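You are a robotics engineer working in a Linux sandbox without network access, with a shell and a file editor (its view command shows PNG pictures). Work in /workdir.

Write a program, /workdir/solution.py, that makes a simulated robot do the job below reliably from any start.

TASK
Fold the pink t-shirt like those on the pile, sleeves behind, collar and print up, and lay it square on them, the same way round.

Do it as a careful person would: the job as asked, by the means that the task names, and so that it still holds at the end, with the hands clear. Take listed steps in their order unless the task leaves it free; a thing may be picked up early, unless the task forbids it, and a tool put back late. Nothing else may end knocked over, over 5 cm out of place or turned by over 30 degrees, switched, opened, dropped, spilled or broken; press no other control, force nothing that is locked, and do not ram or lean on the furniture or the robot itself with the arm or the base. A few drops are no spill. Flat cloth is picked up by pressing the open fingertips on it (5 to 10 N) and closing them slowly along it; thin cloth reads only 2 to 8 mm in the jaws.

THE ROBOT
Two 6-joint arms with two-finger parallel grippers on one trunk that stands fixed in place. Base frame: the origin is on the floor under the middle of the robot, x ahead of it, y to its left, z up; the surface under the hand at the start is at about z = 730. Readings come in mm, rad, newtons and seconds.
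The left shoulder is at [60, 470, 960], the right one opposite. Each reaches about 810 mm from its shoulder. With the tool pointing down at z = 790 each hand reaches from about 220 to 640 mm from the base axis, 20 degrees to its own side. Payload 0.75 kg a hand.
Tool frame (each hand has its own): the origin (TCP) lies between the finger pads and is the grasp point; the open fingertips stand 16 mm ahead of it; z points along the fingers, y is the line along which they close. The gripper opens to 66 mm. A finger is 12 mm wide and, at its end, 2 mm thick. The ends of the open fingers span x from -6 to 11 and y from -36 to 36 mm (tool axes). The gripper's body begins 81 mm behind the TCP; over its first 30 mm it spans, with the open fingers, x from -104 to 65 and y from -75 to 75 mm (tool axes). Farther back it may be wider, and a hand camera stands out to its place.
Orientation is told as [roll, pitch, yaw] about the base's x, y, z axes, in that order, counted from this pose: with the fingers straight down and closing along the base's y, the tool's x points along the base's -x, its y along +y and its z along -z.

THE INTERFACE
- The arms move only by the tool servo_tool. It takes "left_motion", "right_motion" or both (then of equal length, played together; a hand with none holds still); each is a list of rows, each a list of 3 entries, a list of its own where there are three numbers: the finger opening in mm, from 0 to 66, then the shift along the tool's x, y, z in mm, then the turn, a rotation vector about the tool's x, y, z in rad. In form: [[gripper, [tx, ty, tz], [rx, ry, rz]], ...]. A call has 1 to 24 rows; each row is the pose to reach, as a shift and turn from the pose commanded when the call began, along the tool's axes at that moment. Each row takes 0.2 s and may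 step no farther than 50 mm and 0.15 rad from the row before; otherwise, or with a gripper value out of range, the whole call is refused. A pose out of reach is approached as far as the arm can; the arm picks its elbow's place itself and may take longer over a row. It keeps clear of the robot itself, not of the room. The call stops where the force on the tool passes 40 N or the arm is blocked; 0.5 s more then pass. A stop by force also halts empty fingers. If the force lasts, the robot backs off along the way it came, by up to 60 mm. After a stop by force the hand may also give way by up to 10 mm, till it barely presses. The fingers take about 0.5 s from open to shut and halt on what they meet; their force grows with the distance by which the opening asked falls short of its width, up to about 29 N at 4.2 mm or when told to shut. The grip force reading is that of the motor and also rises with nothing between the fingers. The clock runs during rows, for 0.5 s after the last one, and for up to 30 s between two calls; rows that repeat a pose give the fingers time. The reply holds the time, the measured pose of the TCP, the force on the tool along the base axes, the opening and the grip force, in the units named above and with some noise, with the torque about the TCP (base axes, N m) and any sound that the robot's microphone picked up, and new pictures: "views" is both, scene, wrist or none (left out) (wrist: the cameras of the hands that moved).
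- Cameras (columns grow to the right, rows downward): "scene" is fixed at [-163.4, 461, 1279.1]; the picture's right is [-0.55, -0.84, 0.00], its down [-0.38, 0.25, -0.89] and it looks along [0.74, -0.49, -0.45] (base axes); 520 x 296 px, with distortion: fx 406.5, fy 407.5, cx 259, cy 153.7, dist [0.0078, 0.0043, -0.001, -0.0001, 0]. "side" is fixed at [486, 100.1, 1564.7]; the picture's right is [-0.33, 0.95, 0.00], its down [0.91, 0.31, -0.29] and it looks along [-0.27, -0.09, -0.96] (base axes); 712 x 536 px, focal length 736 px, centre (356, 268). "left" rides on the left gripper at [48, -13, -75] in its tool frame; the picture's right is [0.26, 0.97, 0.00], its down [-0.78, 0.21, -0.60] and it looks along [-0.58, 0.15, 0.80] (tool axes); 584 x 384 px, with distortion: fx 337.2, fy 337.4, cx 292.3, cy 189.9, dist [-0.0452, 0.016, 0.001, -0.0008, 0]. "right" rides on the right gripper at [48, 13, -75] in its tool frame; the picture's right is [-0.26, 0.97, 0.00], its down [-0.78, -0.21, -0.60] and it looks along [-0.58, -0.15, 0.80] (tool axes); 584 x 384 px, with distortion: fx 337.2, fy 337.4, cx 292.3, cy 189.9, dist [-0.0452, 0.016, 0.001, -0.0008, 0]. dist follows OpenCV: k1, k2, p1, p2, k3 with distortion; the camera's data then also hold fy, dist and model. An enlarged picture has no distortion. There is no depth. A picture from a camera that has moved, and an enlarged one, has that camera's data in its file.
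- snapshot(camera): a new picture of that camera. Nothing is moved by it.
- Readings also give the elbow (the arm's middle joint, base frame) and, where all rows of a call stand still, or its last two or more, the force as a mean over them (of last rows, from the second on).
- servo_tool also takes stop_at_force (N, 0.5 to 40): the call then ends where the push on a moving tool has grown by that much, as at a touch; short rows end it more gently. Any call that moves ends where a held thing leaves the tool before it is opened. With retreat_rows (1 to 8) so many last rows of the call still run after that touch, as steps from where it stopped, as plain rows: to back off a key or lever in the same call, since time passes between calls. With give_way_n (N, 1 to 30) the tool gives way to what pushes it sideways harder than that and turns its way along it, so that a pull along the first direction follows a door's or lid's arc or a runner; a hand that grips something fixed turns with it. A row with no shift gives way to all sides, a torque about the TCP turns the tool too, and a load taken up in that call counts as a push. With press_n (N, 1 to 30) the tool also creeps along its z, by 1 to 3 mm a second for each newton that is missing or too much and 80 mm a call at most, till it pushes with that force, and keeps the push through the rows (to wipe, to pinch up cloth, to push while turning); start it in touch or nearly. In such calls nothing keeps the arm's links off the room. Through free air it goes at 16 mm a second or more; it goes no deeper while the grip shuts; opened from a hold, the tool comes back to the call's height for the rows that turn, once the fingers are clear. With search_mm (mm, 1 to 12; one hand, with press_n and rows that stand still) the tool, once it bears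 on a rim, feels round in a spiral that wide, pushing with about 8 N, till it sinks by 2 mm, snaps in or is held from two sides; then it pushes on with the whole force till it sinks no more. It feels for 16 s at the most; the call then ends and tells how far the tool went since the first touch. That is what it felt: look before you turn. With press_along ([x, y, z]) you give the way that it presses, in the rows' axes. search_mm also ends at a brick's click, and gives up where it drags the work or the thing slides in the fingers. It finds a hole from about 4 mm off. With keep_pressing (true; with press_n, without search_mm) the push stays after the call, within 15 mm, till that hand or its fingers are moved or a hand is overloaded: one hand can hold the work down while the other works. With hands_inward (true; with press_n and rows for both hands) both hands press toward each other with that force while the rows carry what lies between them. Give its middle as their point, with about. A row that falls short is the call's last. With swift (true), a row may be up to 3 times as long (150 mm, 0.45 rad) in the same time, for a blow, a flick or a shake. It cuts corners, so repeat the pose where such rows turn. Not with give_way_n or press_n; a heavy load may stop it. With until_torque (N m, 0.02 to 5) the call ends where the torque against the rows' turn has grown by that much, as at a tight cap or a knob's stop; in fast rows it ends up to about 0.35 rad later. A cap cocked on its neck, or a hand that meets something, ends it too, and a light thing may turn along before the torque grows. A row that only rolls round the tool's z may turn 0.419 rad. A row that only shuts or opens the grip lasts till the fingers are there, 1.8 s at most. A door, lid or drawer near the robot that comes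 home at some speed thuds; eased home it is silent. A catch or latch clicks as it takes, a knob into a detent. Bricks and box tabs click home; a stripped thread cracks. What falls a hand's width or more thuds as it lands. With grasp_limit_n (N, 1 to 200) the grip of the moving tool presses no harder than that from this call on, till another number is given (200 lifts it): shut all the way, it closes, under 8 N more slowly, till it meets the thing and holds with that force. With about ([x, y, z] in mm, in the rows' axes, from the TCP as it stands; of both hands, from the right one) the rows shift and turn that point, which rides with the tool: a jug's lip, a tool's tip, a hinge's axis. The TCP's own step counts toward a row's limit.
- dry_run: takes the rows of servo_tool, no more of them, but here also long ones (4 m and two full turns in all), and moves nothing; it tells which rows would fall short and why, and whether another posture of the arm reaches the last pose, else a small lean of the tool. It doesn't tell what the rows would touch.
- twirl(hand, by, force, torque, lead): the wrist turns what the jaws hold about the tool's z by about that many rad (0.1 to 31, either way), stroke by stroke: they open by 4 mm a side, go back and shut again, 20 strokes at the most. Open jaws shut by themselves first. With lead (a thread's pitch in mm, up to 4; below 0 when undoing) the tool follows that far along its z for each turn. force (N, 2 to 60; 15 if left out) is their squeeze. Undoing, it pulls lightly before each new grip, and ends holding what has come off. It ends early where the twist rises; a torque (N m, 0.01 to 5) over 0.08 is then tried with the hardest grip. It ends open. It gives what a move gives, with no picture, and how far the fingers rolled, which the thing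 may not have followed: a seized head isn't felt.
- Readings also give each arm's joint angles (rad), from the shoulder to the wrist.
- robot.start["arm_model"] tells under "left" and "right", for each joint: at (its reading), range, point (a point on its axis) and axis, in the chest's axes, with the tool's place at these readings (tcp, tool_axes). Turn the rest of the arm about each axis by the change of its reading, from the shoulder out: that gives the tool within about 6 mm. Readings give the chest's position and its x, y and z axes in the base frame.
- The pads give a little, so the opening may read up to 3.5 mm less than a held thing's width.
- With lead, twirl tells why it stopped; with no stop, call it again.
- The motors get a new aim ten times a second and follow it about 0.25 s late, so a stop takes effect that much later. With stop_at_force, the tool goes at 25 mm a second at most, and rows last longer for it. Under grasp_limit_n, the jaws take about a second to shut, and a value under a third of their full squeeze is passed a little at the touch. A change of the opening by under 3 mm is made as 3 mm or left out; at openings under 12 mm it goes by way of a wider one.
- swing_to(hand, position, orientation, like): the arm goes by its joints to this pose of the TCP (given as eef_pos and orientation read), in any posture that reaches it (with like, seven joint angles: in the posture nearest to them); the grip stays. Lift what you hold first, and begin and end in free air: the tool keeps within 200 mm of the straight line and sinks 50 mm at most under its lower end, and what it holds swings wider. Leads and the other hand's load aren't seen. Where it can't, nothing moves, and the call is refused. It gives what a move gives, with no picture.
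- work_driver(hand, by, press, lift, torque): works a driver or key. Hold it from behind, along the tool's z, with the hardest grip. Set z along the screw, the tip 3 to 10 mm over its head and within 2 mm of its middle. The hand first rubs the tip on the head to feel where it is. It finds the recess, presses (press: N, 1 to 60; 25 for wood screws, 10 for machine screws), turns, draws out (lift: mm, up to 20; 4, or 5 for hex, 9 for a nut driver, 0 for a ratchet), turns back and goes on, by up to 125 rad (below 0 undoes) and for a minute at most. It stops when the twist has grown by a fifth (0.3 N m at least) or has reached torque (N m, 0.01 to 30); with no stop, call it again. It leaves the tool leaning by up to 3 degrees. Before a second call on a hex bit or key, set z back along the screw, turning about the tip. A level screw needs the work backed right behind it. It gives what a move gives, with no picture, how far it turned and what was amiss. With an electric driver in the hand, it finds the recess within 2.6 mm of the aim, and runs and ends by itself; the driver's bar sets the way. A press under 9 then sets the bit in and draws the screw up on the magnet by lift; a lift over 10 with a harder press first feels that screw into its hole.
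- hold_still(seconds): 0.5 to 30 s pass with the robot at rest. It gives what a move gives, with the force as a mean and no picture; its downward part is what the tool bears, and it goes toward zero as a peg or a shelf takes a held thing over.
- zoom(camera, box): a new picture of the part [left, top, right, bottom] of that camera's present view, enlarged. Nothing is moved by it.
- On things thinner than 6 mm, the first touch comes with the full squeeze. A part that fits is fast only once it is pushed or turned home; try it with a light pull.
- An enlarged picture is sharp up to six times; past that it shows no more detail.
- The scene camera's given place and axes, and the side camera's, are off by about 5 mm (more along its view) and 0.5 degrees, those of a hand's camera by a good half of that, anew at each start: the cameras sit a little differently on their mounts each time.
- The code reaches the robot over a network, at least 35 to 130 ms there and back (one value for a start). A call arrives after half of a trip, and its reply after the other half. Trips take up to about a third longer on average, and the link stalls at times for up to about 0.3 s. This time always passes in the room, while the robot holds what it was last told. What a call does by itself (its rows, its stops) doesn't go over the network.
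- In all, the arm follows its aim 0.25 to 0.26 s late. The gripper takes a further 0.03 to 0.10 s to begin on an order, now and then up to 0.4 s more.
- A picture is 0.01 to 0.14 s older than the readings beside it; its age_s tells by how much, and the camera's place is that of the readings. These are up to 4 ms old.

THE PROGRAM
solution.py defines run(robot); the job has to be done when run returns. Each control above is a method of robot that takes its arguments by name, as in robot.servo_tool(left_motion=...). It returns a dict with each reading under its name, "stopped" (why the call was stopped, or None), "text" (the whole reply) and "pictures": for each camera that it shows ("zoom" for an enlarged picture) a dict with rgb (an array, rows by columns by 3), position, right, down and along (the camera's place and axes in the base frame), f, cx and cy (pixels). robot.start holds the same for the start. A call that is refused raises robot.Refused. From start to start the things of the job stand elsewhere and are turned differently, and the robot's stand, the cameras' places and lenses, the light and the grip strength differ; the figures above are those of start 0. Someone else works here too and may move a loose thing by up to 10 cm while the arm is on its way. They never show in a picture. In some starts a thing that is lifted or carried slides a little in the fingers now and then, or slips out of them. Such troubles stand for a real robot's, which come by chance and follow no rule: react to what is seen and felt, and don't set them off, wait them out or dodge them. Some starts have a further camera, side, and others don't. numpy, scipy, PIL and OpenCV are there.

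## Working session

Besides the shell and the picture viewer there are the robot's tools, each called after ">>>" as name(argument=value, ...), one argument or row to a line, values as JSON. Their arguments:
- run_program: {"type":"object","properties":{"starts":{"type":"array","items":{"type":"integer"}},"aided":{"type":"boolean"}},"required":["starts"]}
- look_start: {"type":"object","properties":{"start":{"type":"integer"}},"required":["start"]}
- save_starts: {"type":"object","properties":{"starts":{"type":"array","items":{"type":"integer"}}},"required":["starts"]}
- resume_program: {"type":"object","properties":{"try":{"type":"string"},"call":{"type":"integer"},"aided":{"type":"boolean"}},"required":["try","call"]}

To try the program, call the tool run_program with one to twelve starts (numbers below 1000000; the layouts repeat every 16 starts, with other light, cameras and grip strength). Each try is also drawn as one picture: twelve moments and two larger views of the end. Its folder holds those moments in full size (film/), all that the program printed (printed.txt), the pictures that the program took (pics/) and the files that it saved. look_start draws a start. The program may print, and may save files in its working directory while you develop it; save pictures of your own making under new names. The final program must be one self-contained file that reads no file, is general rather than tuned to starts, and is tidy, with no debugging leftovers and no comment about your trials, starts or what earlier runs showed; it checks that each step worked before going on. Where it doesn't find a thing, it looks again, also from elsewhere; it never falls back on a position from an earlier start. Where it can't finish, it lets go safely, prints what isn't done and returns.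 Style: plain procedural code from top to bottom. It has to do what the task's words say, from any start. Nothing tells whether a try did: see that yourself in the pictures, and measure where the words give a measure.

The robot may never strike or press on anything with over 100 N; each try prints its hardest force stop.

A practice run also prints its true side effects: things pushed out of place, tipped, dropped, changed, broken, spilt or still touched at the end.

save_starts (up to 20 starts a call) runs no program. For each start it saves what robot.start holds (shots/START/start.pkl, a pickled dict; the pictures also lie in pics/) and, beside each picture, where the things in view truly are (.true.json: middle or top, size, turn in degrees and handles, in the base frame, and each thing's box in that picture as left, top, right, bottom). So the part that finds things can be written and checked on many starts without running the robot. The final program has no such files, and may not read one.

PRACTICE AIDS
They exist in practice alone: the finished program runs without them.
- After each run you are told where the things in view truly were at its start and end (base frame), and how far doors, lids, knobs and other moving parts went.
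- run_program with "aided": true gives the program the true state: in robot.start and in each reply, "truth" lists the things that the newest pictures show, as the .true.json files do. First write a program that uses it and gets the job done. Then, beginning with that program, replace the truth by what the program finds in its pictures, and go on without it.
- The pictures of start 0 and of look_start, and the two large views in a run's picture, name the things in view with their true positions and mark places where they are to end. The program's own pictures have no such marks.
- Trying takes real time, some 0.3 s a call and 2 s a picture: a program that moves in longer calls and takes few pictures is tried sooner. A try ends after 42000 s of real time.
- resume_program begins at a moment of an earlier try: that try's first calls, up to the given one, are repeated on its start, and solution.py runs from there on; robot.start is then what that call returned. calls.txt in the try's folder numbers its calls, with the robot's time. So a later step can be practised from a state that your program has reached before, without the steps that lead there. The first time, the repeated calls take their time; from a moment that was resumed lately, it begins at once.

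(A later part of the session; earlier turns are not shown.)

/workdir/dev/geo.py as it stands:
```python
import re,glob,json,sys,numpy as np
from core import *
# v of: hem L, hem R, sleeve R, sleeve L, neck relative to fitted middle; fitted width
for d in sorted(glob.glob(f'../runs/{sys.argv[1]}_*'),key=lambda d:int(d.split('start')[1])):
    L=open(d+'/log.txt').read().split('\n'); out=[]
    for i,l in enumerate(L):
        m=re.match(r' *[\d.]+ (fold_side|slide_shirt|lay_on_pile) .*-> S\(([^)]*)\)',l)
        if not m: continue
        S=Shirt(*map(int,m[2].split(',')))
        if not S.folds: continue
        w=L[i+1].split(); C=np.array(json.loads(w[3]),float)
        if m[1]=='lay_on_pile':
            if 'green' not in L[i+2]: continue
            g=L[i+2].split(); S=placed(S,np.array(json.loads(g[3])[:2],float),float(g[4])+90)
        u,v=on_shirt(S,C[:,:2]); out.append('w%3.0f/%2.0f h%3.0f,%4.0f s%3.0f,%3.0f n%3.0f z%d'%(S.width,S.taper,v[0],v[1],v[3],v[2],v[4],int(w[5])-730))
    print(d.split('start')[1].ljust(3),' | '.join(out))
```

```bash
cd /workdir/dev && sed -n 340,600p core.py
```

```text
def let_go(hands, gap=24):
    set_fingers(hands, [gap] * 2)
    shift_by({hand: 30 * UP - 40 * pose(hand)[1][:, 2] for hand in hands})


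# ---------------------------------------------------------------- seeing

def describe(camera, picture):
    """Sort a picture's pixels into pink, green and those that the robot hides."""
    lens = np.array([[picture["f"], 0, picture["cx"]], [0, picture.get("fy", picture["f"]), picture["cy"]], [0, 0, 1]])
    rgb = cv2.undistort(np.array(picture["rgb"], np.uint8), lens, np.array(picture.get("dist", [0] * 5), float))
    rgb = cv2.GaussianBlur(rgb.astype(np.float32), (0, 0), 0.8) + 4
    red, yellow, light = np.log(rgb[..., 0] / rgb[..., 1]), np.log(rgb[..., 1] / rgb[..., 2]), rgb.max(2)
    white = np.percentile(light, 90)
    grey = (np.hypot(red, yellow) < 0.16) & (light > 0.7 * white)
    if grey.mean() > 0.02:
        red, yellow = red - np.median(red[grey]), yellow - np.median(yellow[grey])
    hidden = light < 0.42 * white
    colours = {"pink": (red - 1.3 * np.maximum(yellow - 0.04, 0) > 0.13) & (yellow > -0.1) & ~hidden,
               "green": (red < -0.1) & (abs(yellow - 0.04) < 0.12) & ~hidden}
    view = SimpleNamespace(camera=camera, lens=lens, colours=colours, hidden=hidden, position=np.array(picture["position"], float),
                           axes=np.array([picture["right"], picture["down"], picture["along"]], float).T)
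    if camera in HANDS:
        view.tip, view.tool = reading(camera)
        view.joints = arm(camera, view.tip, view.tool)
    return view


def take_views(cameras):
    views = []
    for camera in cameras:
        state.reply = {**state.reply, **state.robot.snapshot(camera=camera)}
        views.append(describe(camera, state.reply["pictures"][camera]))
    return views


def camera_place(view, errors):
    errors = errors[view.camera]
    axes = view.axes @ turned(errors[3:6])
    if view.camera not in HANDS:
        return view.position + errors[:3], axes
    shift, turn = misreading(view.joints, view.tip, errors)
    return view.tip + shift + turn @ (view.position + view.tool @ errors[:3] - view.tip), turn @ axes


def edge_rays(view, colour):
    """Rays, in the camera's axes, through the free edges of the large patches of a colour."""
    mask = cv2.morphologyEx(view.colours[colour].astype(np.uint8), cv2.MORPH_CLOSE, np.ones((3, 3), np.uint8))
    contours = [c[:, 0] for c in cv2.findContours(mask, cv2.RETR_EXTERNAL, cv2.CHAIN_APPROX_NONE)[0] if cv2.contourArea(c) > 300]
    pixels = np.vstack(contours + [np.zeros((0, 2), int)])
    solid = ndimage.binary_opening(view.hidden, np.ones((7, 7)))
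    unsure = ndimage.binary_dilation(solid, np.ones((9, 9)), border_value=1)
    pixels = pixels[~unsure[pixels[:, 1], pixels[:, 0]]][::5]
    return np.c_[pixels, np.ones(len(pixels))] @ np.linalg.inv(view.lens).T


def landing(view, rays, height, errors):
    """Where rays meet the level of the cloth, and how uncertain that is."""
    position, axes = camera_place(view, errors)
    rays = rays @ axes.T
    drop = np.maximum(-rays[:, 2], 0.05)
    depth = (position[2] - TABLE - height) / drop
    slant = np.hypot(rays[:, 0], rays[:, 1]) / drop
    return position[:2] + rays[:, :2] * depth[:, None], 1 + depth / view.lens[0, 0] * (1 + slant) / 2 + min(height, 6) * slant / 2


def evidence(views, colour, height):
    """A map of the table: above 0 where the colour is seen, below 0 where something else is."""
    total = np.zeros(GRID.shape[:2], np.float32)
    for view in views:
        position, axes = camera_place(view, state.errors)
        offset = above(GRID, height) - position
        pixel = offset @ axes @ view.lens.T
        pixel = np.where(pixel[..., 2:] > 1, pixel[..., :2] / np.maximum(pixel[..., 2:], 1), -9).astype(np.float32)
        votes = np.where(view.hidden, 0, 2.0 * view.colours[colour] - 1).astype(np.float32)
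        total += cv2.remap(votes, pixel, None, cv2.INTER_LINEAR) * offset[..., 2] ** 2 / (offset ** 2).sum(-1)
    return total


def zones(shirt, points, margin):
    """Which points lie on the plain cloth, on the print, and in a band round the shirt."""
    distance = outside(shirt, points)
    from_print = np.linalg.norm(points - spot(shirt, PRINT_U), axis=-1) - PRINT_RADIUS
    return (distance < -margin) & (from_print > margin), from_print < -margin, (distance > margin) & (distance < margin + 35)


def search(views, colour, shirt, spread):
    """The place and heading, within spread of the shirt's, at which its shape fits best."""
    seen = np.clip(evidence(views, colour, shirt.height), -1, 1)
    seen = cv2.copyMakeBorder(seen, 64, 64, 64, 64, cv2.BORDER_CONSTANT)
    points = np.stack(np.meshgrid(*[np.arange(-64, 65) * CELL] * 2, indexing="ij"), -1)
    best = (-np.inf, shirt)
    for heading in shirt.heading + np.arange(-spread, spread + 1, 3):
        cloth, _, band = zones(shirt._replace(x=0, y=0, heading=heading), points, 0)
        score = cv2.matchTemplate(seen, cloth.astype(np.float32) - band.astype(np.float32), cv2.TM_CCORR)
        x, y = GRID[np.unravel_index(score.argmax(), score.shape)]
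        if score.max() > best[0]:
            best = (score.max(), shirt._replace(x=x, y=y, heading=wrapped(heading)))
    return best[1]


def refine(views, colour, shirt):
    """Fit the shirt's place and heading, and the folds of the pink one, to the edges in the views."""
    points, noise = map(np.concatenate, zip(*[landing(view, edge_rays(view, colour), shirt.height, state.errors) for view in views]))
    names = ["x", "y", "heading"]
    if colour == "pink":
        names += ["width", "taper"] * (shirt.folds > 0) + ["start"] * int(shirt.folds == 0 or is_packet(shirt))
    begin = values = np.array([getattr(shirt, name) for name in names], float)

    def misfit(values):
        return np.r_[outside(shirt._replace(**dict(zip(names, values))), points) / noise, (values - begin) / 30]

    for scale in (10, 5, 2, 1):
        values = optimize.least_squares(misfit, values, loss="cauchy", f_scale=scale, max_nfev=25).x
    return shirt._replace(**dict(zip(names, values)))


def agreement(views, colour, shirt, margin=12):
    """The share of the shirt that is in view, and the share of it and round it that looks wrong."""
    seen = evidence(views, colour, shirt.height)
    cloth, _, band = zones(shirt, GRID, margin)
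    wrong = (cloth & (seen < -0.2)).sum() + (band & (seen > 0.2)).sum()
    in_view = (cloth & (abs(seen) > 0.2)).sum()
    return in_view / max(cloth.sum(), 1), wrong / (in_view + 50)


def view_pose(hand, point, yaw, height, tilt):
    """A pose from which the hand's camera sees the point between the fingertips."""
    tilts, rolls = (grid.ravel() for grid in np.meshgrid(np.arange(-40, 41, 5), np.arange(-40, 41, 5)))
    tools = Rotation.from_euler("ZYX", np.c_[np.full(len(tilts), yaw), -tilts, rolls], degrees=True).as_matrix() @ DOWNWARD
    sight = tools @ [-0.38, 0.14 * HANDS[hand], 0.91]
    tips = point + sight * ((height + 90) / np.minimum(sight[:, 2], -0.3))[:, None] - tools @ [48, -13 * HANDS[hand], -91]
    best = np.argmin(strain(hand, tips, tools) ** 2 + ((tilts - tilt) / 20) ** 2 + (rolls / 20) ** 2)
    return tips[best], tools[best]


def look_at(points, height, turn, tilt=-12):
    """Move the hands to where their cameras see these points, and take pictures."""
    goals = {hand: view_pose(hand, point, -HANDS[hand] * (90 - turn), height, tilt) for hand, point in points.items()}
    if len(goals) == 2:
        crowding = max(310 - (goals["left"][0][1] - goals["right"][0][1]), 0)
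        goals = {hand: (tip + [0, HANDS[hand] * crowding / 2, 0], tool) for hand, (tip, tool) in goals.items()}
    move(goals, OPEN)
    return take_views(points)


def calibrate(views, shirt):
    """Fit the errors of the cameras and arms, and the flat shirt's place, to its outline in all views."""
    likely = {camera: np.r_[CAMERA_ERRORS, ARM_ERRORS] if camera in HANDS else 1.5 * CAMERA_ERRORS for camera in state.errors}
    cuts = np.cumsum([3] + [len(sizes) for sizes in likely.values()])
    rays = [edge_rays(view, "pink")[::2] for view in views]

    def unpack(values):
        place, *parts = np.split(values, cuts[:-1])
        moved = shirt._replace(x=shirt.x + 30 * place[0], y=shirt.y + 30 * place[1], heading=shirt.heading + 5 * place[2])
        return moved, {camera: part * sizes for (camera, sizes), part in zip(likely.items(), parts)}

    def misfit(values, scale):
        moved, errors = unpack(values)
        points, noise = map(np.concatenate, zip(*[landing(view, ray, shirt.height, errors) for view, ray in zip(views, rays)]))
        miss = outside(moved, points) / noise / scale
        return np.r_[np.sign(miss) * np.sqrt(np.log1p(miss ** 2)) * min(scale, 2), values]

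    values = np.zeros(cuts[-1])
    for scale in (15, 5, 2, 1):
        values = optimize.least_squares(misfit, values, args=(scale,), max_nfev=12, ftol=1e-3).x
    shirt, state.errors = unpack(values)
    return shirt


def survey():
    """Find the flat shirt; looking at it from several sides also tells how the arms misread."""
    views = take_views(state.errors)
    for _ in range(3):
        shirt = search(views, "pink", FLAT, 45)
        centre = np.clip((shirt.x, shirt.y), (350, -200), (550, 250))
        views = []
        for turn, height, tilt, shift in ((100, 330, -8, 100), (45, 360, -5, 60), (-10, 340, -12, 60)):
            views += look_at({hand: above(centre + (0, side * shift), 0) for hand, side in HANDS.items()}, height, turn, tilt)
        views += take_views(["scene"])
        shirt = calibrate(views, search(views, "pink", shirt, 12))
        shares = [agreement([view], "pink", shirt, 8) for view in views if view.camera in HANDS]
        if agreement(views, "pink", shirt)[0] > 0.7 and max(wrong for _, wrong in shares) < 0.06:
            return shirt
        state.errors = {camera: 0 * errors for camera, errors in state.errors.items()}
    raise Trouble("the pink t-shirt wasn't found lying flat")


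def find(colour, expected, hands=tuple(HANDS), spread=30, tolerance=0.1, turn=0):
    """Look for a shirt of one of the expected shapes, from elsewhere too if need be."""
    shirt = expected[0]
    for swing, height, widening in ((0, 330, 1), (40, 380, 2), (-20, 380, 2)):
        centre, apart = np.clip(middle_of(shirt), (300, -640), (560, 250)), 55 * (len(hands) - 1)
        views = look_at({hand: above(centre + (0, HANDS[hand] * apart), shirt.height) for hand in hands}, height, turn + swing)
        views += take_views(["scene"] if len(hands) == 2 else [])
        fits = [refine(views, colour, search(views, colour, shape, spread * widening)) for shape in expected]
        shirt = min(fits, key=lambda fit: agreement(views, colour, fit)[1])
        in_view, wrong = agreement(views, colour, shirt)
        if in_view > 0.65 and wrong < tolerance:
            return shirt
        if in_view < 0.15:
            shirt = expected[0]
    raise Trouble("the %s doesn't lie as expected" % ("pink t-shirt" if colour == "pink" else "pile"))


def still_there(colour, shirt, hands):
    """Whether the shirt lies where it did, as seen from close by or else by a look from above."""
    if agreement(take_views([*hands, "scene"]), colour, shirt, 15)[1] < 0.12:
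        return True
    poses, gap = {hand: pose(hand) for hand in hands}, max(state.gap[hand] for hand in hands)
    if not lies_at(find(colour, [shirt], hands), middle_of(shirt), shirt.heading, 12, 4):
        return False
    move(poses, gap)
    return True


def find_pile():
    views = take_views(["right", "scene"])
    guess = search(views, "green", FOLDED, 45)
    in_view, wrong = agreement(views, "green", guess, 25)
    return find("green", [guess if in_view > 0.1 and wrong < 0.3 else FOLDED], ["right"], spread=90)


# ---------------------------------------------------------------- handling

def sliding_grips(shirt, goal):
    """Two places to press on, and tool axes, that stay within reach while the shirt slides to goal."""
    width = (shirt.width if shirt.folds else 165) - 28
    u, v, yaw, tilt = (grid.ravel() for grid in np.meshgrid(
        np.linspace(50, 380, 12), np.linspace(-width, width, 8), (-30, 0, 30), (-20, 0, 12, 24), indexing="ij"))
    costs, tools = {}, {}
    turn = goal.heading - shirt.heading
    for hand, side in HANDS.items():
        begin = yaw - side * 70 - turn / 2
        cost = (tilt / 24) ** 2 + (yaw / 60) ** 2
        for share in np.linspace(0, 1, 5):
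            between = Shirt(*(a + (b - a) * share for a, b in zip(shirt, goal)))
            cost += strain(hand, above(spot(between, u, v), -15), tool_axes(begin + turn * share, tilt)) ** 2 / 10
        best = cost.reshape(-1, 12).argmin(1) + np.arange(0, len(u), 12)
        costs[hand], tools[hand] = cost[best], tool_axes(begin[best], tilt[best])
    u, v = u[::12], v[::12]
    total = costs["left"][:, None] + costs["right"]
    total += (np.hypot(u[:, None] + u - 2 * MIDDLE, v[:, None] + v) / 60) ** 2
    total += (np.maximum(260 - np.hypot(u[:, None] - u, v[:, None] - v), 0) / 30) ** 2
    total += 10 * ((abs(v[:, None]) < 25) | (abs(v) < 25) | (v[:, None] * v > 0))
    for lying in (shirt, goal):
        places = spot(lying, u, v)
        total += (np.maximum(60 - (places[:, None, 1] - places[:, 1]), 0) / 10) ** 2
    chosen = np.unravel_index(total.argmin(), total.shape)
    return {hand: (spot(shirt, u[k], v[k]), tools[hand][k]) for hand, k in zip(HANDS, chosen)}


def carry_along(hands, begin, shifts, turns, stretch=0, **options):
    """Move the hands as one body: they turn about the point begin while it shifts, and draw apart by the share stretch."""
    centre, spins = np.r_[begin, 0], turned(np.outer(np.radians(turns), UP))
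    scales = 1 + np.outer(np.linspace(0, stretch, len(turns)), [1, 1, 0])
    play({hand: [(centre + np.r_[shift, 0] + spin @ (pose(hand)[0] - centre) * scale, spin @ pose(hand)[1], state.gap[hand])
                 for shift, spin, scale in zip(shifts, spins, scales)] for hand in hands}, **options)
```

```bash
cd /workdir/dev && rm -f a.png; python3 me.py 050; python3 geo.py 050; grep -l "passed its limit" ../runs/0[3-5]*/log.txt
```

```text
050_115  size 187x224 w 161/174/187 edges L -4 R +2 N +4 F-10 out  9, 6 fill 0.87 neck  93, -3 h45 
050_119  size 224x237 w 182/199/224 edges L+20 R+16 N +8 F +0 out 18, 6 fill 0.82 neck 105,-24 h44 
050_120  size 186x234 w 163/177/185 edges L -4 R +0 N +6 F -2 out  5, 3 fill 0.88 neck  95, -8 h46 
050_121  size 187x230 w 166/178/184 edges L +2 R -4 N +4 F -2 out  5, 5 fill 0.87 neck  87,  5 h45 CUT 
050_122  size 198x231 w 195/193/198 edges L +6 R +4 N +2 F +0 out  2, 3 fill 0.54 neck  98,-12 h37 CUT 
050_123  size 196x227 w 163/179/195 edges L+14 R -8 N +4 F -6 out 13, 6 fill 0.83 neck  93, -3 h40 
050_124  size 195x246 w 168/183/192 edges L -2 R +8 N -8 F+24 out  8, 6 fill 0.87 neck 115,-23 h38 
050_125  size 185x237 w 166/169/181 edges L +2 R -6 N+14 F -6 out  3,13 fill 0.86 neck  93, -8 h44 
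050_126  size 300x300 w 300/300/300 edges L+56 R+56 N+36 F+36 out  0, 0 fill 1.01 neck 161,624 h-18 CUT 
050_127  size 187x241 w 168/178/187 edges L -2 R -0 N+12 F -0 out  5, 4 fill 0.89 neck  96,-10 h42 
050_128  size 213x237 w 180/197/213 edges L+12 R+12 N+10 F -2 out  9, 5 fill 0.85 neck 101,-14 h36 
050_129  size 222x232 w 179/203/216 edges L+32 R +2 N +8 F -6 out 16, 7 fill 0.83 neck  91,  5 h39 
115 w 76/ 0 h 26,-171 s-66,-264 n-11 z22 | w 80/-2 h 10, -29 s-81, 31 n -2 z30 | w 79/-4 h 10, -19 s-82, 28 n -9 z23 | w 76/22 h 44, -19 s-61, 37 n -3 z87
119 w 82/-7 h 45,-174 s-13,-262 n-21 z24 | w 84/-5 h 35, -38 s-17, 23 n-10 z33 | w 87/-6 h 37, -29 s -7, 33 n -3 z25 | w 87/24 h 93, -57 s 11, 33 n-24 z86
120 w 74/-2 h 35,-169 s-50,-266 n-20 z24 | w 79/-6 h 34, -38 s-16,  6 n-14 z32 | w 80/-9 h 29, -35 s-17,  6 n-18 z27 | w 83/ 9 h 54, -46 s-18, 23 n -8 z88
121 w 79/ 0 h 32,-177 s 27,-259 n -8 z22 | w 81/-5 h 35, -43 s 18, 16 n -4 z33 | w 81/-7 h 34, -33 s 23, 22 n  2 z28 | w 80/14 h 41, -20 s 15, 44 n  5 z87
122 w 82/-2 h 38,-172 s-59,-258 n-11 z20 | w 82/-7 h 30, -36 s-75, 37 n  2 z29 | w 83/-4 h 32, -27 s-76, 37 n -6 z26 | w 84/21 h 33, -77 s-31, 49 n-12 z79
123 w 80/-3 h 30,-178 s-41,-263 n-15 z21 | w 81/-9 h 25, -36 s-52, 13 n -4 z32 | w 82/-7 h 15, -28 s-45, 14 n -6 z26 | w 81/15 h 65, -16 s-11, 47 n -3 z82
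124 w 78/-6 h 38,-164 s -5,-254 n -6 z24 | w 82/-10 h 39, -28 s-16, 35 n  1 z32 | w 83/-5 h 22, -27 s-24, 26 n -8 z23 | w 85/16 h 30, -44 s  3, 38 n-23 z80
125 w 77/-4 h 29,-178 s-53,-263 n-14 z24 | w 82/-7 h 26, -42 s-64, 42 n -5 z28 | w 82/-8 h 25, -37 s-60, 41 n -5 z25 | w 82/ 7 h 46, -35 s  4, 53 n -8 z86
126 w 77/-8 h 35,-170 s 37,-259 n -8 z23 | w 82/-11 h 39, -36 s 29, 31 n  0 z28 | w 83/-13 h 45, -38 s 27, 28 n -6 z24
127 w 83/-3 h 41,-177 s-66,-265 n-19 z23 | w 82/-6 h 28, -37 s-81, 31 n -7 z30 | w 84/-5 h 25, -28 s-79, 31 n -9 z24 | w 85/13 h 43, -40 s-31, 45 n-10 z84
128 w 85/ 0 h 41,-168 s-52,-255 n -7 z20 | w 85/-6 h 40, -36 s-69, 36 n -4 z28 | w 86/-6 h 31, -38 s-74, 31 n-11 z25 | w 87/16 h 67, -73 s-36, 41 n-14 z78
129 w 82/ 2 h 27,-176 s-41,-253 n -4 z20 | w 83/ 0 h 18, -24 s-48, 42 n  0 z29 | w 84/-4 h 20, -19 s-50, 35 n -9 z24 | w 82/37 h 88, -47 s-20, 28 n  5 z81
../runs/050_start126/log.txt
```

View /workdir/dev/a.png

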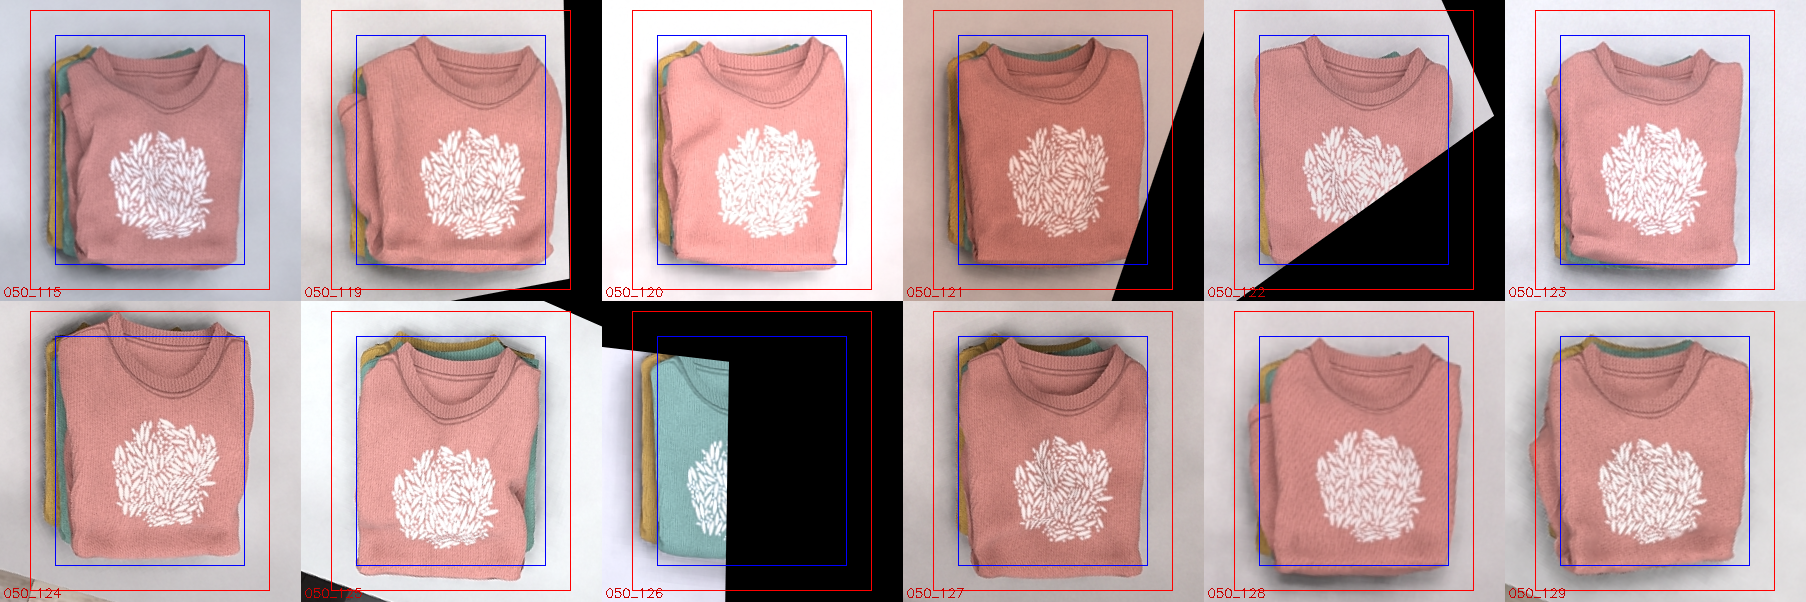

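```bash
cd /workdir/dev && cp core.py core_050.py; diff core_048.py core.py; diff core_049.py core.py; rm -f a.png; python3 me.py 048; python3 geo.py 048; cp a.png b.png;  python3 me.py 049; python3 geo.py 049; python3 -c "
import cv2,numpy as np
a=cv2.imread('a.png');b=cv2.imread('b.png');cv2.imwrite('a.png',np.vstack([b,a]))"
```

```text
49,50c49,50
< SIDE_FOLDS = ((68, 69, [(148, 163), (126, 121), (62, 46), (12, 17), (-16, 12)]),
<               (73, 76, [(145, 158), (123, 116), (42, 54), (4, 24), (-8, 12)]))
---
> SIDE_FOLDS = ((73, 69, [(160, 177), (134, 130), (62, 46), (12, 17), (-16, 12)]),
>               (78, 74, [(145, 158), (123, 116), (42, 54), (4, 24), (-8, 12)]))
769c769
<                               for along, aside, height in ((145, 4, 280), (75, 4, 200), (-45, 2, 70), (-97, 0, 18)))
---
>                               for along, aside, height in ((138, 3, 280), (68, 3, 200), (-52, 2, 70), (-96, 0, 18)))
49,50c49,50
< SIDE_FOLDS = ((70, 68, [(148, 163), (126, 121), (62, 46), (12, 17), (-16, 12)]),
<               (77, 75, [(145, 158), (123, 116), (42, 54), (4, 24), (-8, 12)]))
---
> SIDE_FOLDS = ((73, 69, [(160, 177), (134, 130), (62, 46), (12, 17), (-16, 12)]),
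>               (78, 74, [(145, 158), (123, 116), (42, 54), (4, 24), (-8, 12)]))
769c769
<                               for along, aside, height in ((142, 3, 280), (72, 3, 200), (-48, 2, 70), (-97, 0, 18)))
---
>                               for along, aside, height in ((138, 3, 280), (68, 3, 200), (-52, 2, 70), (-96, 0, 18)))
048_62  size 204x232 w 171/183/203 edges L+12 R +4 N -0 F +4 out 14, 6 fill 0.85 neck 101,  9 h41 
048_75  size 180x243 w 159/169/179 edges L-10 R +0 N +8 F +6 out  6, 4 fill 0.88 neck 105,-17 h39 
048_83  size 181x230 w 174/174/180 edges L -4 R -4 N +6 F -4 out  5, 1 fill 0.87 neck 101, -3 h46 CUT 
048_91  size 205x235 w 172/188/205 edges L +8 R +8 N -4 F+10 out 12, 4 fill 0.86 neck 112, -8 h36 
048_92  size 188x239 w 163/180/187 edges L -8 R +6 N -2 F+12 out  2, 6 fill 0.88 neck 105,-13 h40 
048_95  size 213x241 w 174/196/213 edges L+12 R+12 N +4 F +8 out 14, 4 fill 0.84 neck 101,-25 h36 
048_96  size 205x246 w 173/186/202 edges L +6 R+10 N +4 F+14 out 10, 9 fill 0.85 neck 110,-13 h41 
048_97  size 144x232 w 130/132/134 edges L-14 R-32 N+18 F-14 out  5, 7 fill 0.51 neck  97,-10 h45 CUT 
048_98  size 179x237 w 162/170/179 edges L -8 R -2 N+10 F -2 out  3, 7 fill 0.90 neck  99, 11 h43 CUT 
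048_104  size 183x226 w 163/170/183 edges L -2 R -4 N +2 F -4 out  5, 8 fill 0.88 neck  88, -4 h46 
048_105  size 201x229 w 179/189/199 edges L+12 R +0 N +2 F -2 out  8, 3 fill 0.89 neck  97,  3 h36 CUT 
048_106  size 203x234 w 171/185/202 edges L +8 R +6 N+10 F -6 out 11, 7 fill 0.84 neck 100,-13 h42 
62  w 79/ 1 h 33,-170 s-58,-258 n -8 z22 | w 82/ 1 h 20, -24 s-68, 40 n  4 z27 | w 81/-1 h  8, -21 s-65, 39 n -1 z24 | w 84/15 h 26, -51 s-33, 39 n  9 z83
75  w 78/-7 h 28,-171 s-72,-268 n-21 z20 | w 80/-1 h 18, -18 s-74, 40 n -3 z26 | w 81/-4 h 22, -10 s-76, 38 n -9 z22 | w 82/10 h  7, -19 s-10, 52 n-17 z81
83  w 81/ 2 h 20,-174 s-64,-262 n-12 z21 | w 84/ 0 h 19, -24 s-70, 39 n -2 z31 | w 86/-1 h 20, -19 s-69, 40 n -5 z26 | w 84/ 7 h 16, -32 s-38, 38 n -3 z88
91  w 78/ 1 h 22,-172 s-59,-257 n -9 z23 | w 86/ 7 h 18, -22 s-61, 46 n -0 z24 | w 87/ 6 h 17, -13 s-55, 50 n -0 z21 | w 85/19 h 13, -46 s-11, 30 n -8 z78
92  w 78/ 0 h 29,-170 s-57,-260 n-15 z25 | w 83/-5 h 29, -35 s-71, 25 n -4 z29 | w 82/-5 h 18, -34 s-74, 20 n-10 z25 | w 82/18 h 36, -46 s-34, 43 n-13 z82
95  w 78/ 2 h 17,-179 s-64,-264 n-16 z23 | w 80/ 1 h 12, -21 s-78, 26 n-10 z30 | w 82/ 2 h -1, -15 s-75, 29 n -9 z22 | w 81/24 h 51, -48 s-29, 39 n-25 z78
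96  w 75/-1 h 24,-167 s 36,-256 n -8 z23 | w 80/ 0 h 25, -10 s 41, 48 n  2 z27 | w 81/ 2 h 19,  -8 s 35, 42 n -6 z24 | w 87/16 h 64, -25 s 10, 35 n-13 z83
97  w 80/ 4 h 34,-175 s 10,-255 n -6 z25 | w 82/-6 h 36, -29 s -8, 44 n-11 z31 | w 84/-3 h 21, -31 s -8, 45 n-12 z26 | w 83/25 h 41, -19 s 14, 41 n-10 z87
98  w 78/-3 h 32,-173 s-52,-257 n-10 z22 | w 81/-4 h 26, -34 s-67, 39 n  2 z33 | w 80/-6 h 25, -23 s-63, 36 n -5 z26 | w 90/-4 h 20, -64 s -3, 44 n 11 z85
104 w 75/-7 h 38,-172 s-64,-265 n-20 z22 | w 78/ 4 h 24, -18 s-70, 14 n -2 z31 | w 79/ 2 h  8,  -4 s-69, 13 n -5 z28 | w 78/21 h 33,   8 s-46, 34 n -4 z88
105 w 82/ 2 h 19,-177 s-60,-259 n -9 z22 | w 87/ 0 h 20, -31 s-66, 42 n -1 z24 | w 87/ 0 h 22, -26 s-62, 46 n  1 z22 | w 92/10 h 52, -18 s -4, 37 n  3 z78
106 w 77/ 3 h 21,-170 s-61,-257 n-10 z26 | w 80/ 3 h  4, -22 s-73, 46 n  6 z29 | w 82/ 2 h -6, -22 s-81, 37 n -9 z24 | w 77/37 h 33, -58 s-32, 32 n-13 z84
049_99  size 192x240 w 177/182/191 edges L +4 R -0 N +4 F +8 out  5, 4 fill 0.89 neck 104,-19 h40 
049_107  size 196x225 w 170/188/196 edges L +4 R +4 N -2 F -2 out  7, 3 fill 0.88 neck  93, -0 h45 
049_108  size 199x245 w 174/185/199 edges L +6 R +4 N +6 F+10 out  4,11 fill 0.86 neck 107,-21 h39 
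049_109  size 178x234 w 154/168/176 edges L-10 R -2 N+10 F -6 out  4, 7 fill 0.86 neck  89,-11 h46 
049_110  size 194x235 w 161/180/193 edges L +0 R +4 N +2 F +4 out  8, 6 fill 0.85 neck 103, -6 h38 
049_111  size 171x231 w 164/164/171 edges L-10 R -8 N -0 F +2 out  4, 2 fill 0.91 neck  99, -4 h42 
049_112  size 199x240 w 176/190/195 edges L +8 R +2 N +4 F +6 out  7, 4 fill 0.87 neck  95,-19 h44 
049_113  size 205x227 w 186/191/204 edges L+16 R -0 N +2 F -4 out 10, 5 fill 0.86 neck  84,-28 h42 
049_114  size 193x227 w 156/179/193 edges L+12 R -8 N +6 F -8 out  9, 4 fill 0.82 neck  86,  4 h39 CUT 
049_116  size 218x237 w 179/202/217 edges L+18 R+12 N+10 F -2 out  9, 6 fill 0.85 neck 101, -1 h38 CUT 
049_117  size 198x223 w 163/186/197 edges L +2 R +8 N +8 F-14 out  4,10 fill 0.86 neck  91, -3 h44 
049_118  size 194x235 w 186/182/188 edges L -6 R+10 N +4 F +2 out  4, 9 fill 0.87 neck  95, -9 h40 
99  w 78/-4 h 28,-178 s-66,-264 n-17 z23 | w 83/ 2 h 12, -23 s-72, 36 n-14 z27 | w 85/-1 h 23, -17 s-67, 41 n-10 z22 | w 87/12 h 17, -17 s-42, 36 n-19 z82
107 w 77/-1 h 26,-174 s-63,-259 n -8 z23 | w 83/-1 h 24, -34 s-70, 33 n  3 z33 | w 86/-5 h 25, -30 s-66, 31 n -1 z27 | w 82/24 h 54, -38 s-12, 19 n -0 z87
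108 w 76/ 0 h 36,-169 s-67,-257 n -7 z26 | w 84/-1 h 35, -32 s-66, 55 n  1 z30 | w 83/-1 h 16, -29 s-68, 47 n -9 z23 | w 87/17 h 32, -22 s-33, 25 n-21 z81
109 w 73/ 2 h 11,-176 s-61,-264 n-16 z24 | w 79/-3 h  9, -40 s-77, 22 n -6 z28 | w 80/-5 h  9, -35 s-76, 23 n -4 z27 | w 72/20 h  6, -34 s-53, 37 n-11 z88
110 w 75/-2 h 28,-171 s-64,-257 n-13 z23 | w 78/-4 h  7, -28 s-86, 30 n  2 z32 | w 77/-6 h 12, -16 s-89, 25 n-10 z32 | w 77/24 h 27, -38 s-44, 28 n -6 z80
111 w 77/-3 h 36,-177 s -9,-265 n-16 z26 | w 79/-5 h 30, -25 s-22, 31 n -6 z26 | w 79/-5 h 27, -14 s-16, 39 n -2 z25 | w 79/ 9 h 33,   1 s  0, 60 n -4 z84
112 w 84/-1 h 42,-171 s 10,-256 n -9 z22 | w 84/-7 h 35, -39 s -4, 38 n -3 z27 | w 82/-3 h 20, -34 s-10, 28 n-11 z24 | w 80/23 h 36, -36 s  4, 40 n-19 z86
113 w 84/ 0 h 26,-175 s -3,-254 n -8 z20 | w 85/-6 h 27, -43 s -6, 45 n-11 z30 | w 86/-5 h 21, -42 s -6, 44 n-11 z29 | w 96/ 4 h 53, -12 s  9, 29 n-28 z84
114 w 72/-1 h 38,-167 s 31,-261 n-12 z26 | w 79/-8 h 33, -32 s 21, 25 n  1 z30 | w 78/-9 h 29, -27 s 21, 27 n -4 z27 | w 81/19 h 35, -31 s  4, 39 n  4 z81
116 w 78/ 5 h 32,-171 s-56,-255 n -7 z24 | w 89/ 3 h 24, -35 s-54, 46 n  1 z26 | w 90/ 4 h 18, -31 s-57, 44 n -2 z23 | w 88/25 h 50, -22 s-12, 15 n -1 z80
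117 w 75/ 2 h 30,-176 s-60,-261 n-12 z28 | w 80/ 0 h 21, -27 s-72, 43 n -2 z27 | w 81/-3 h 21, -18 s-70, 44 n -5 z23 | w 80/22 h 64, -15 s-31, 43 n -3 z86
118 w 82/ 0 h 27,-176 s-50,-259 n -7 z21 | w 83/-4 h 31, -40 s-66, 31 n -5 z31 | w 84/-8 h 31, -38 s-67, 29 n -9 z23 | w 82/ 6 h 37,  -3 s-27, 45 n -9 z82
```

View /workdir/dev/a.png

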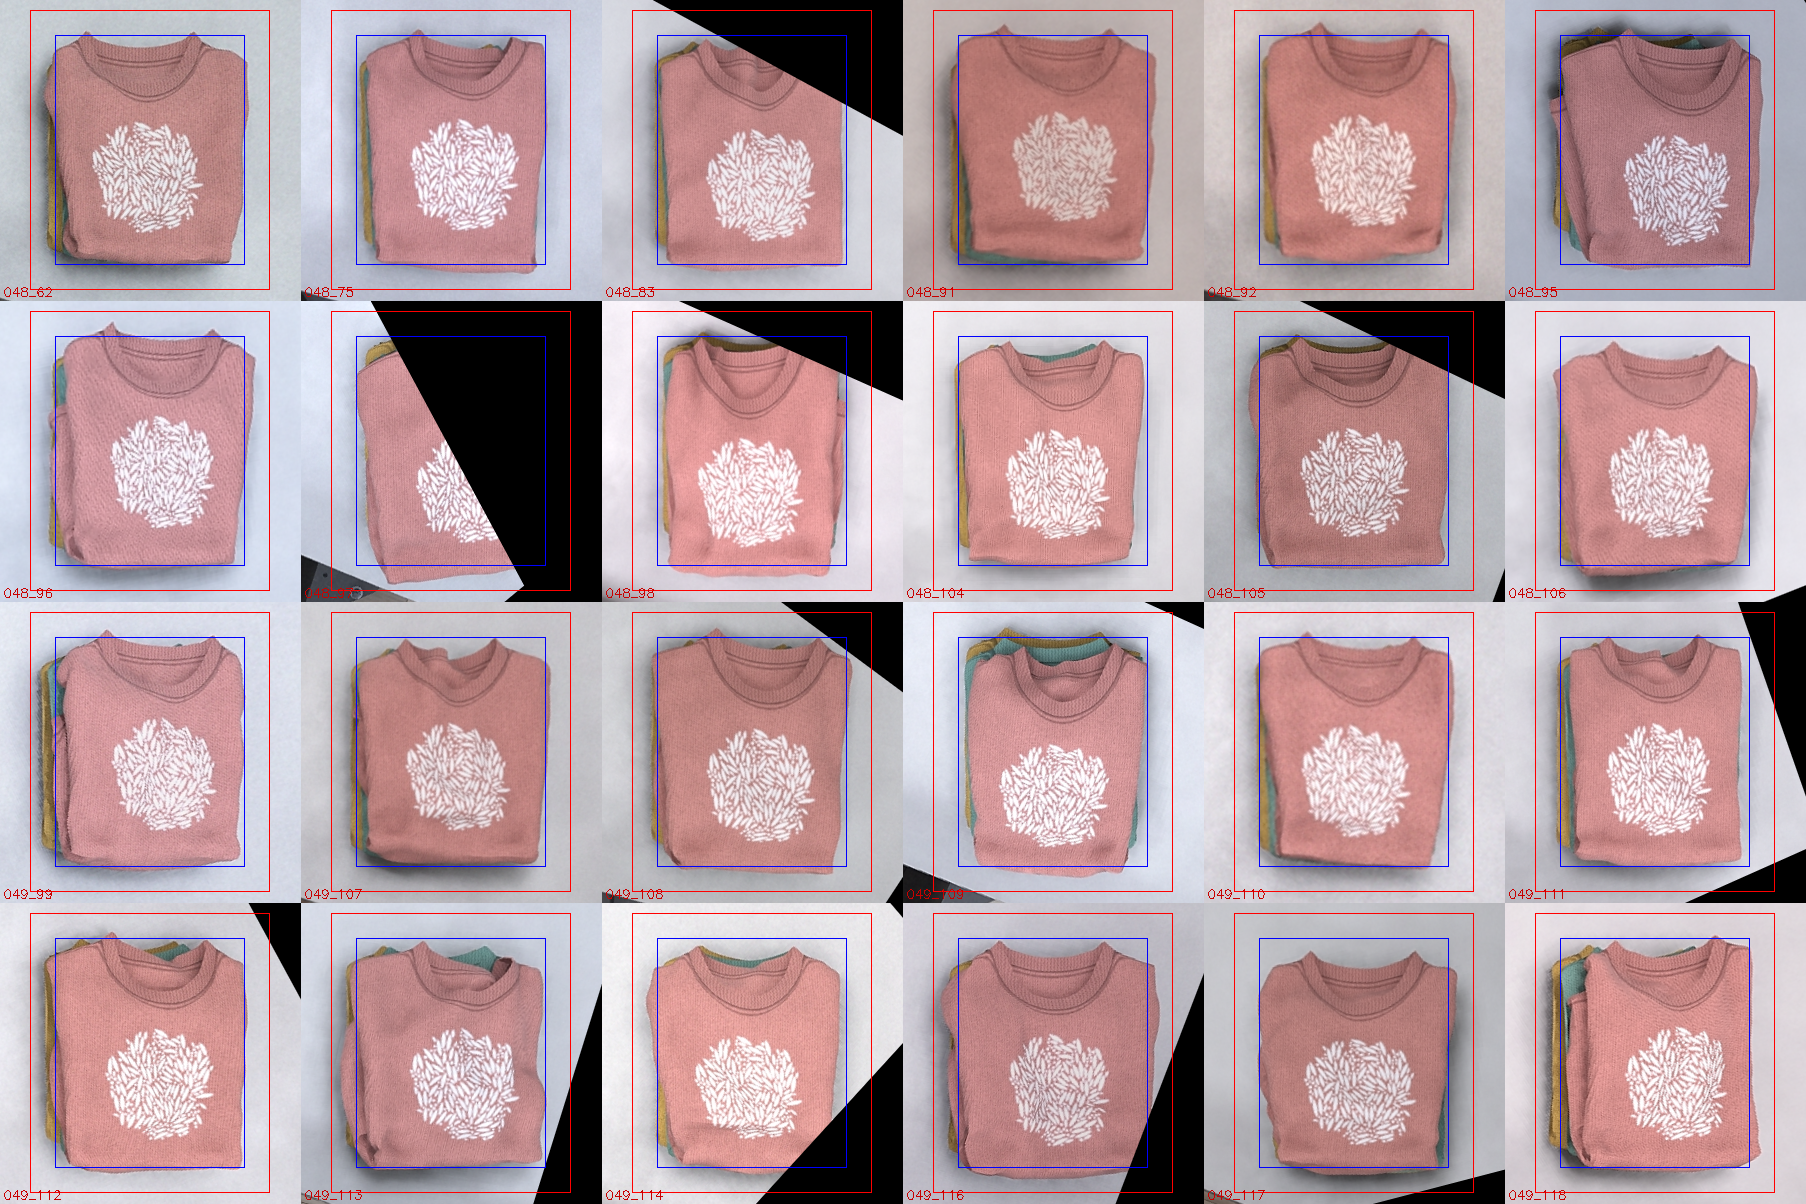

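```bash
cd /workdir && grep -l "left the tool" runs/0[2-5]*/log.txt | wc -l; grep -h "left the tool" runs/0[4-5]*/log.txt | cut -c1-260 | head -8; echo; grep -h "stopped" runs/0[3-5]*/log.txt | grep -v "left the tool" | cut -c1-220 | head; ls runs/050_start126; cat dev/tail.py | head -80; cat dev/v5.py
```

```text
17
120.2     . 11 P l[411,158,740]w12.8/0F[-1,1,3] r[418,74,735]w10.2/3F[-3,-3,2] stopped in row 8 (left hand): the held thing left the tool; the commanded pose is now the measured one ['stopped in row 8 (left hand): the held thing left the tool; the commanded po
137.1     . 11 P l[407,163,741]w11.5/3F[-1,1,2] r[427,73,742]w9.7/2F[-2,-2,1] stopped in row 8 (right hand): the held thing left the tool; the commanded pose is now the measured one ['stopped in row 8 (right hand): the held thing left the tool; the commanded p
114.9     . 11 P l[415,160,736]w12.3/2F[0,1,2] r[427,76,739]w12.6/1F[2,4,1] stopped in row 7 (left hand): the held thing left the tool; the commanded pose is now the measured one ['stopped in row 7 (left hand): the held thing left the tool; the commanded pose 
129.1     . 11 P l[418,153,749]w8.4/5F[0,0,2] r[426,72,742]w9.5/3F[-1,0,4] stopped in row 8 (left hand): the held thing left the tool; the commanded pose is now the measured one ['stopped in row 8 (left hand): the held thing left the tool; the commanded pose i
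126.2     . 11 P l[412,153,743]w13.3/0F[-3,1,3] r[427,81,746]w13.3/0F[4,4,0] stopped in row 8 (right hand): the held thing left the tool; the commanded pose is now the measured one ['stopped in row 8 (right hand): the held thing left the tool; the commanded po
140.4     . 11 P l[418,152,747]w13.5/2F[1,0,2] r[432,79,740]w15.4/1F[-4,-5,3] stopped in row 7 (left hand): the held thing left the tool; the commanded pose is now the measured one ['stopped in row 7 (left hand): the held thing left the tool; the commanded pos
110.5     . 11 P l[408,153,742]w12.9/0F[-2,1,4] r[426,82,743]w12.9/0F[3,4,1] stopped in row 8 (left hand): the held thing left the tool; the commanded pose is now the measured one ['stopped in row 8 (left hand): the held thing left the tool; the commanded pose
118.0     . 11 P l[409,154,747]w13.8/3F[-1,1,4] r[426,78,741]w15.7/0F[-2,-1,2] stopped in row 7 (left hand): the held thing left the tool; the commanded pose is now the measured one ['stopped in row 7 (left hand): the held thing left the tool; the commanded po

 98.8     . 3 P l[368,239,1065]w65.9/0F[-1,1,-1] r[388,-452,766]w65.9/0F[0,0,2] stopped in row 3 (right hand): the force on the tool passed its limit at 40 N (the readings are from after the stop); the commanded pose is 
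calls.txt
film
film.png
log.txt
pics
printed.txt
solution.py


# ================= DEV =================
import traceback, time
LAY=[(451,90),(463,142),(446,-35),(424,12),(428,103),(497,-88),(465,115),(463,129),(417,-122),(440,121),(424,167),(464,-64),(481,138),(499,-105),(449,-34),(453,50)]
_log=open('log.txt','w')
def LOG(*a): print('%5.1f'%state.reply['time_s'],*a,file=_log,flush=True)
def fmt(x):
    if isinstance(x,Shirt): return 'S(%s)'%','.join('%.0f'%v for v in x)
    if isinstance(x,np.ndarray) and x.size<16: return str(np.round(x).astype(int).tolist()).replace(' ','')
    if isinstance(x,(float,np.floating)): return '%.2f'%x
    if isinstance(x,(tuple,list)): return '('+','.join(fmt(v) for v in x[:6] if not isinstance(v,SimpleNamespace))+')'
    if isinstance(x,dict): return '{'+','.join(k[0]+fmt(v[0] if isinstance(v,tuple) else v) for k,v in x.items())+'}'
    return str(x)[:20]
def hands_txt(): return ' '.join(f"{h[0]}{fmt(pose(h)[0])}w{state.reply[h+'_grip_width']}/{state.reply[h+'_gripper_force']:.0f}F{fmt(np.array(state.reply[h+'_ft_force']))}" for h in HANDS)
def side(tag):
    try: r=state.robot.snapshot(camera='side')
    except Exception: r=state.robot.snapshot(camera='scene')
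    for t in r.get('truth') or []:
        if 'pink' in t['name']: LOG('  TRUE',tag,fmt(np.array(t['own_corners']+[t['neck']])),fmt(np.array(t['centre'])),int(t['top_z']))
        elif 'folded' in t['name'] and 'green' in t['name']: LOG('  TRUE green',fmt(np.array(t['centre'])),t.get('turn',t.get('yaw')))
def wrap(name,before=None,after=None,args=True):
    f=globals()[name]
    def g(*a,**k):
        if before: before(*a,**k)
        r=f(*a,**k)
        LOG(name,fmt(a) if args else '','->',fmt(r if r is not None else state.pile))
        if after: after(*a,**k)
        return r
    globals()[name]=g
class Spy:
    def __init__(s,r): s.r=r; s.start=r.start; s.Refused=r.Refused
    def __getattr__(s,n): return getattr(s.r,n)
    def servo_tool(s,**k):
        r=s.r.servo_tool(**k); state.reply=r
        ex=[l for l in r['text'].split('\n') if not l.startswith(('time_s','left_','right_','chest','left joints','right joints'))]
        LOG('    .',max(len(k.get(h+'_motion') or []) for h in HANDS),'P' if 'press_n' in k else '',hands_txt(),*([r['stopped'],ex] if ex or r['stopped'] else []))
        return r
def layout(robot):
    for t in robot.start.get('truth') or []:
        if 'pink' in t['name']: return int(np.argmin(np.linalg.norm(np.array(LAY)-t['centre'][:2],axis=1)))
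    return -1
_run=run
def run(robot):
    L=layout(robot); state.reply=robot.start
    V=VARIANTS.get(L,{}); globals().update(V); print('L',L,{k:(v if k not in ('RISE','FALL') else v[1]) for k,v in V.items() if k!='FALL'})
    for n in('agreement','search','refine','calibrate'): wrap(n)
    for n in('survey','find_pile','slide_shirt','fold_side','draw_pile','lay_on_pile','push_pile','stand_clear'): wrap(n,after=lambda *a,n=n,**k:side(n))
    wrap('carry_strip',after=lambda *a,**k:[LOG('  lean',[fmt(np.degrees(lean_and_yaw(h,pose(h)[1]))) for h in HANDS]),side('carry')],args=False); wrap('pinch'); wrap('let_go',before=lambda *a,**k:FILM and state.reply['left_eef_pos'][2]>765 and [side('held'),state.robot.snapshot(camera='scene')])
    for f in EXTRA: f()
    try: (resumed if 'resumed' in globals() else _run)(Spy(robot))
    except Exception as e: traceback.print_exc(file=_log); print('ERR',repr(e))
    LOG('ERRORS',{k:np.round(v,5).tolist() for k,v in state.errors.items()}); LOG('errors',*[fmt(np.r_[e[:3],np.degrees(e[3:6]),e[6:9],np.degrees(e[9:])]) for e in state.errors.values()])
    print('t',state.reply['time_s'])
FILM=True; EXTRA=[]; VARIANTS={}
def restore(robot):
    state.robot,state.reply=robot,robot.start; state.errors={k:np.array(v) for k,v in ERR.items()}; state.wall=spot(FLAT0,449)[0]+35
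    state.gap={h:(robot.start[h+'_grip_width'] if robot.start[h+'_grip_width']>12 else 0) for h in HANDS}
def clear(tag):
    move({'left':(np.array([330,330,1020.]),tool_axes(-60)),'right':(np.array([300,-470,1020.]),tool_axes(30))}); side(tag)
def zoom_at(p,r=190,cam='scene'):
    q=state.robot.snapshot(camera=cam)['pictures'][cam]
    d=np.array(p)-q['position']; z=d@q['along']; u,v=q['f']*(d@q['right'])/z+q['cx'],q['f']*(d@q['down'])/z+q['cy']; k=r*q['f']/z; H,W=np.shape(q['rgb'])[:2]
    try: state.robot.zoom(camera=cam,box=[int(max(u-k,0)),int(max(v-k,0)),int(min(u+k,W-1)),int(min(v+k,H-1))])
    except Exception as e: LOG('zoom',e)
VARIANTS={}
```

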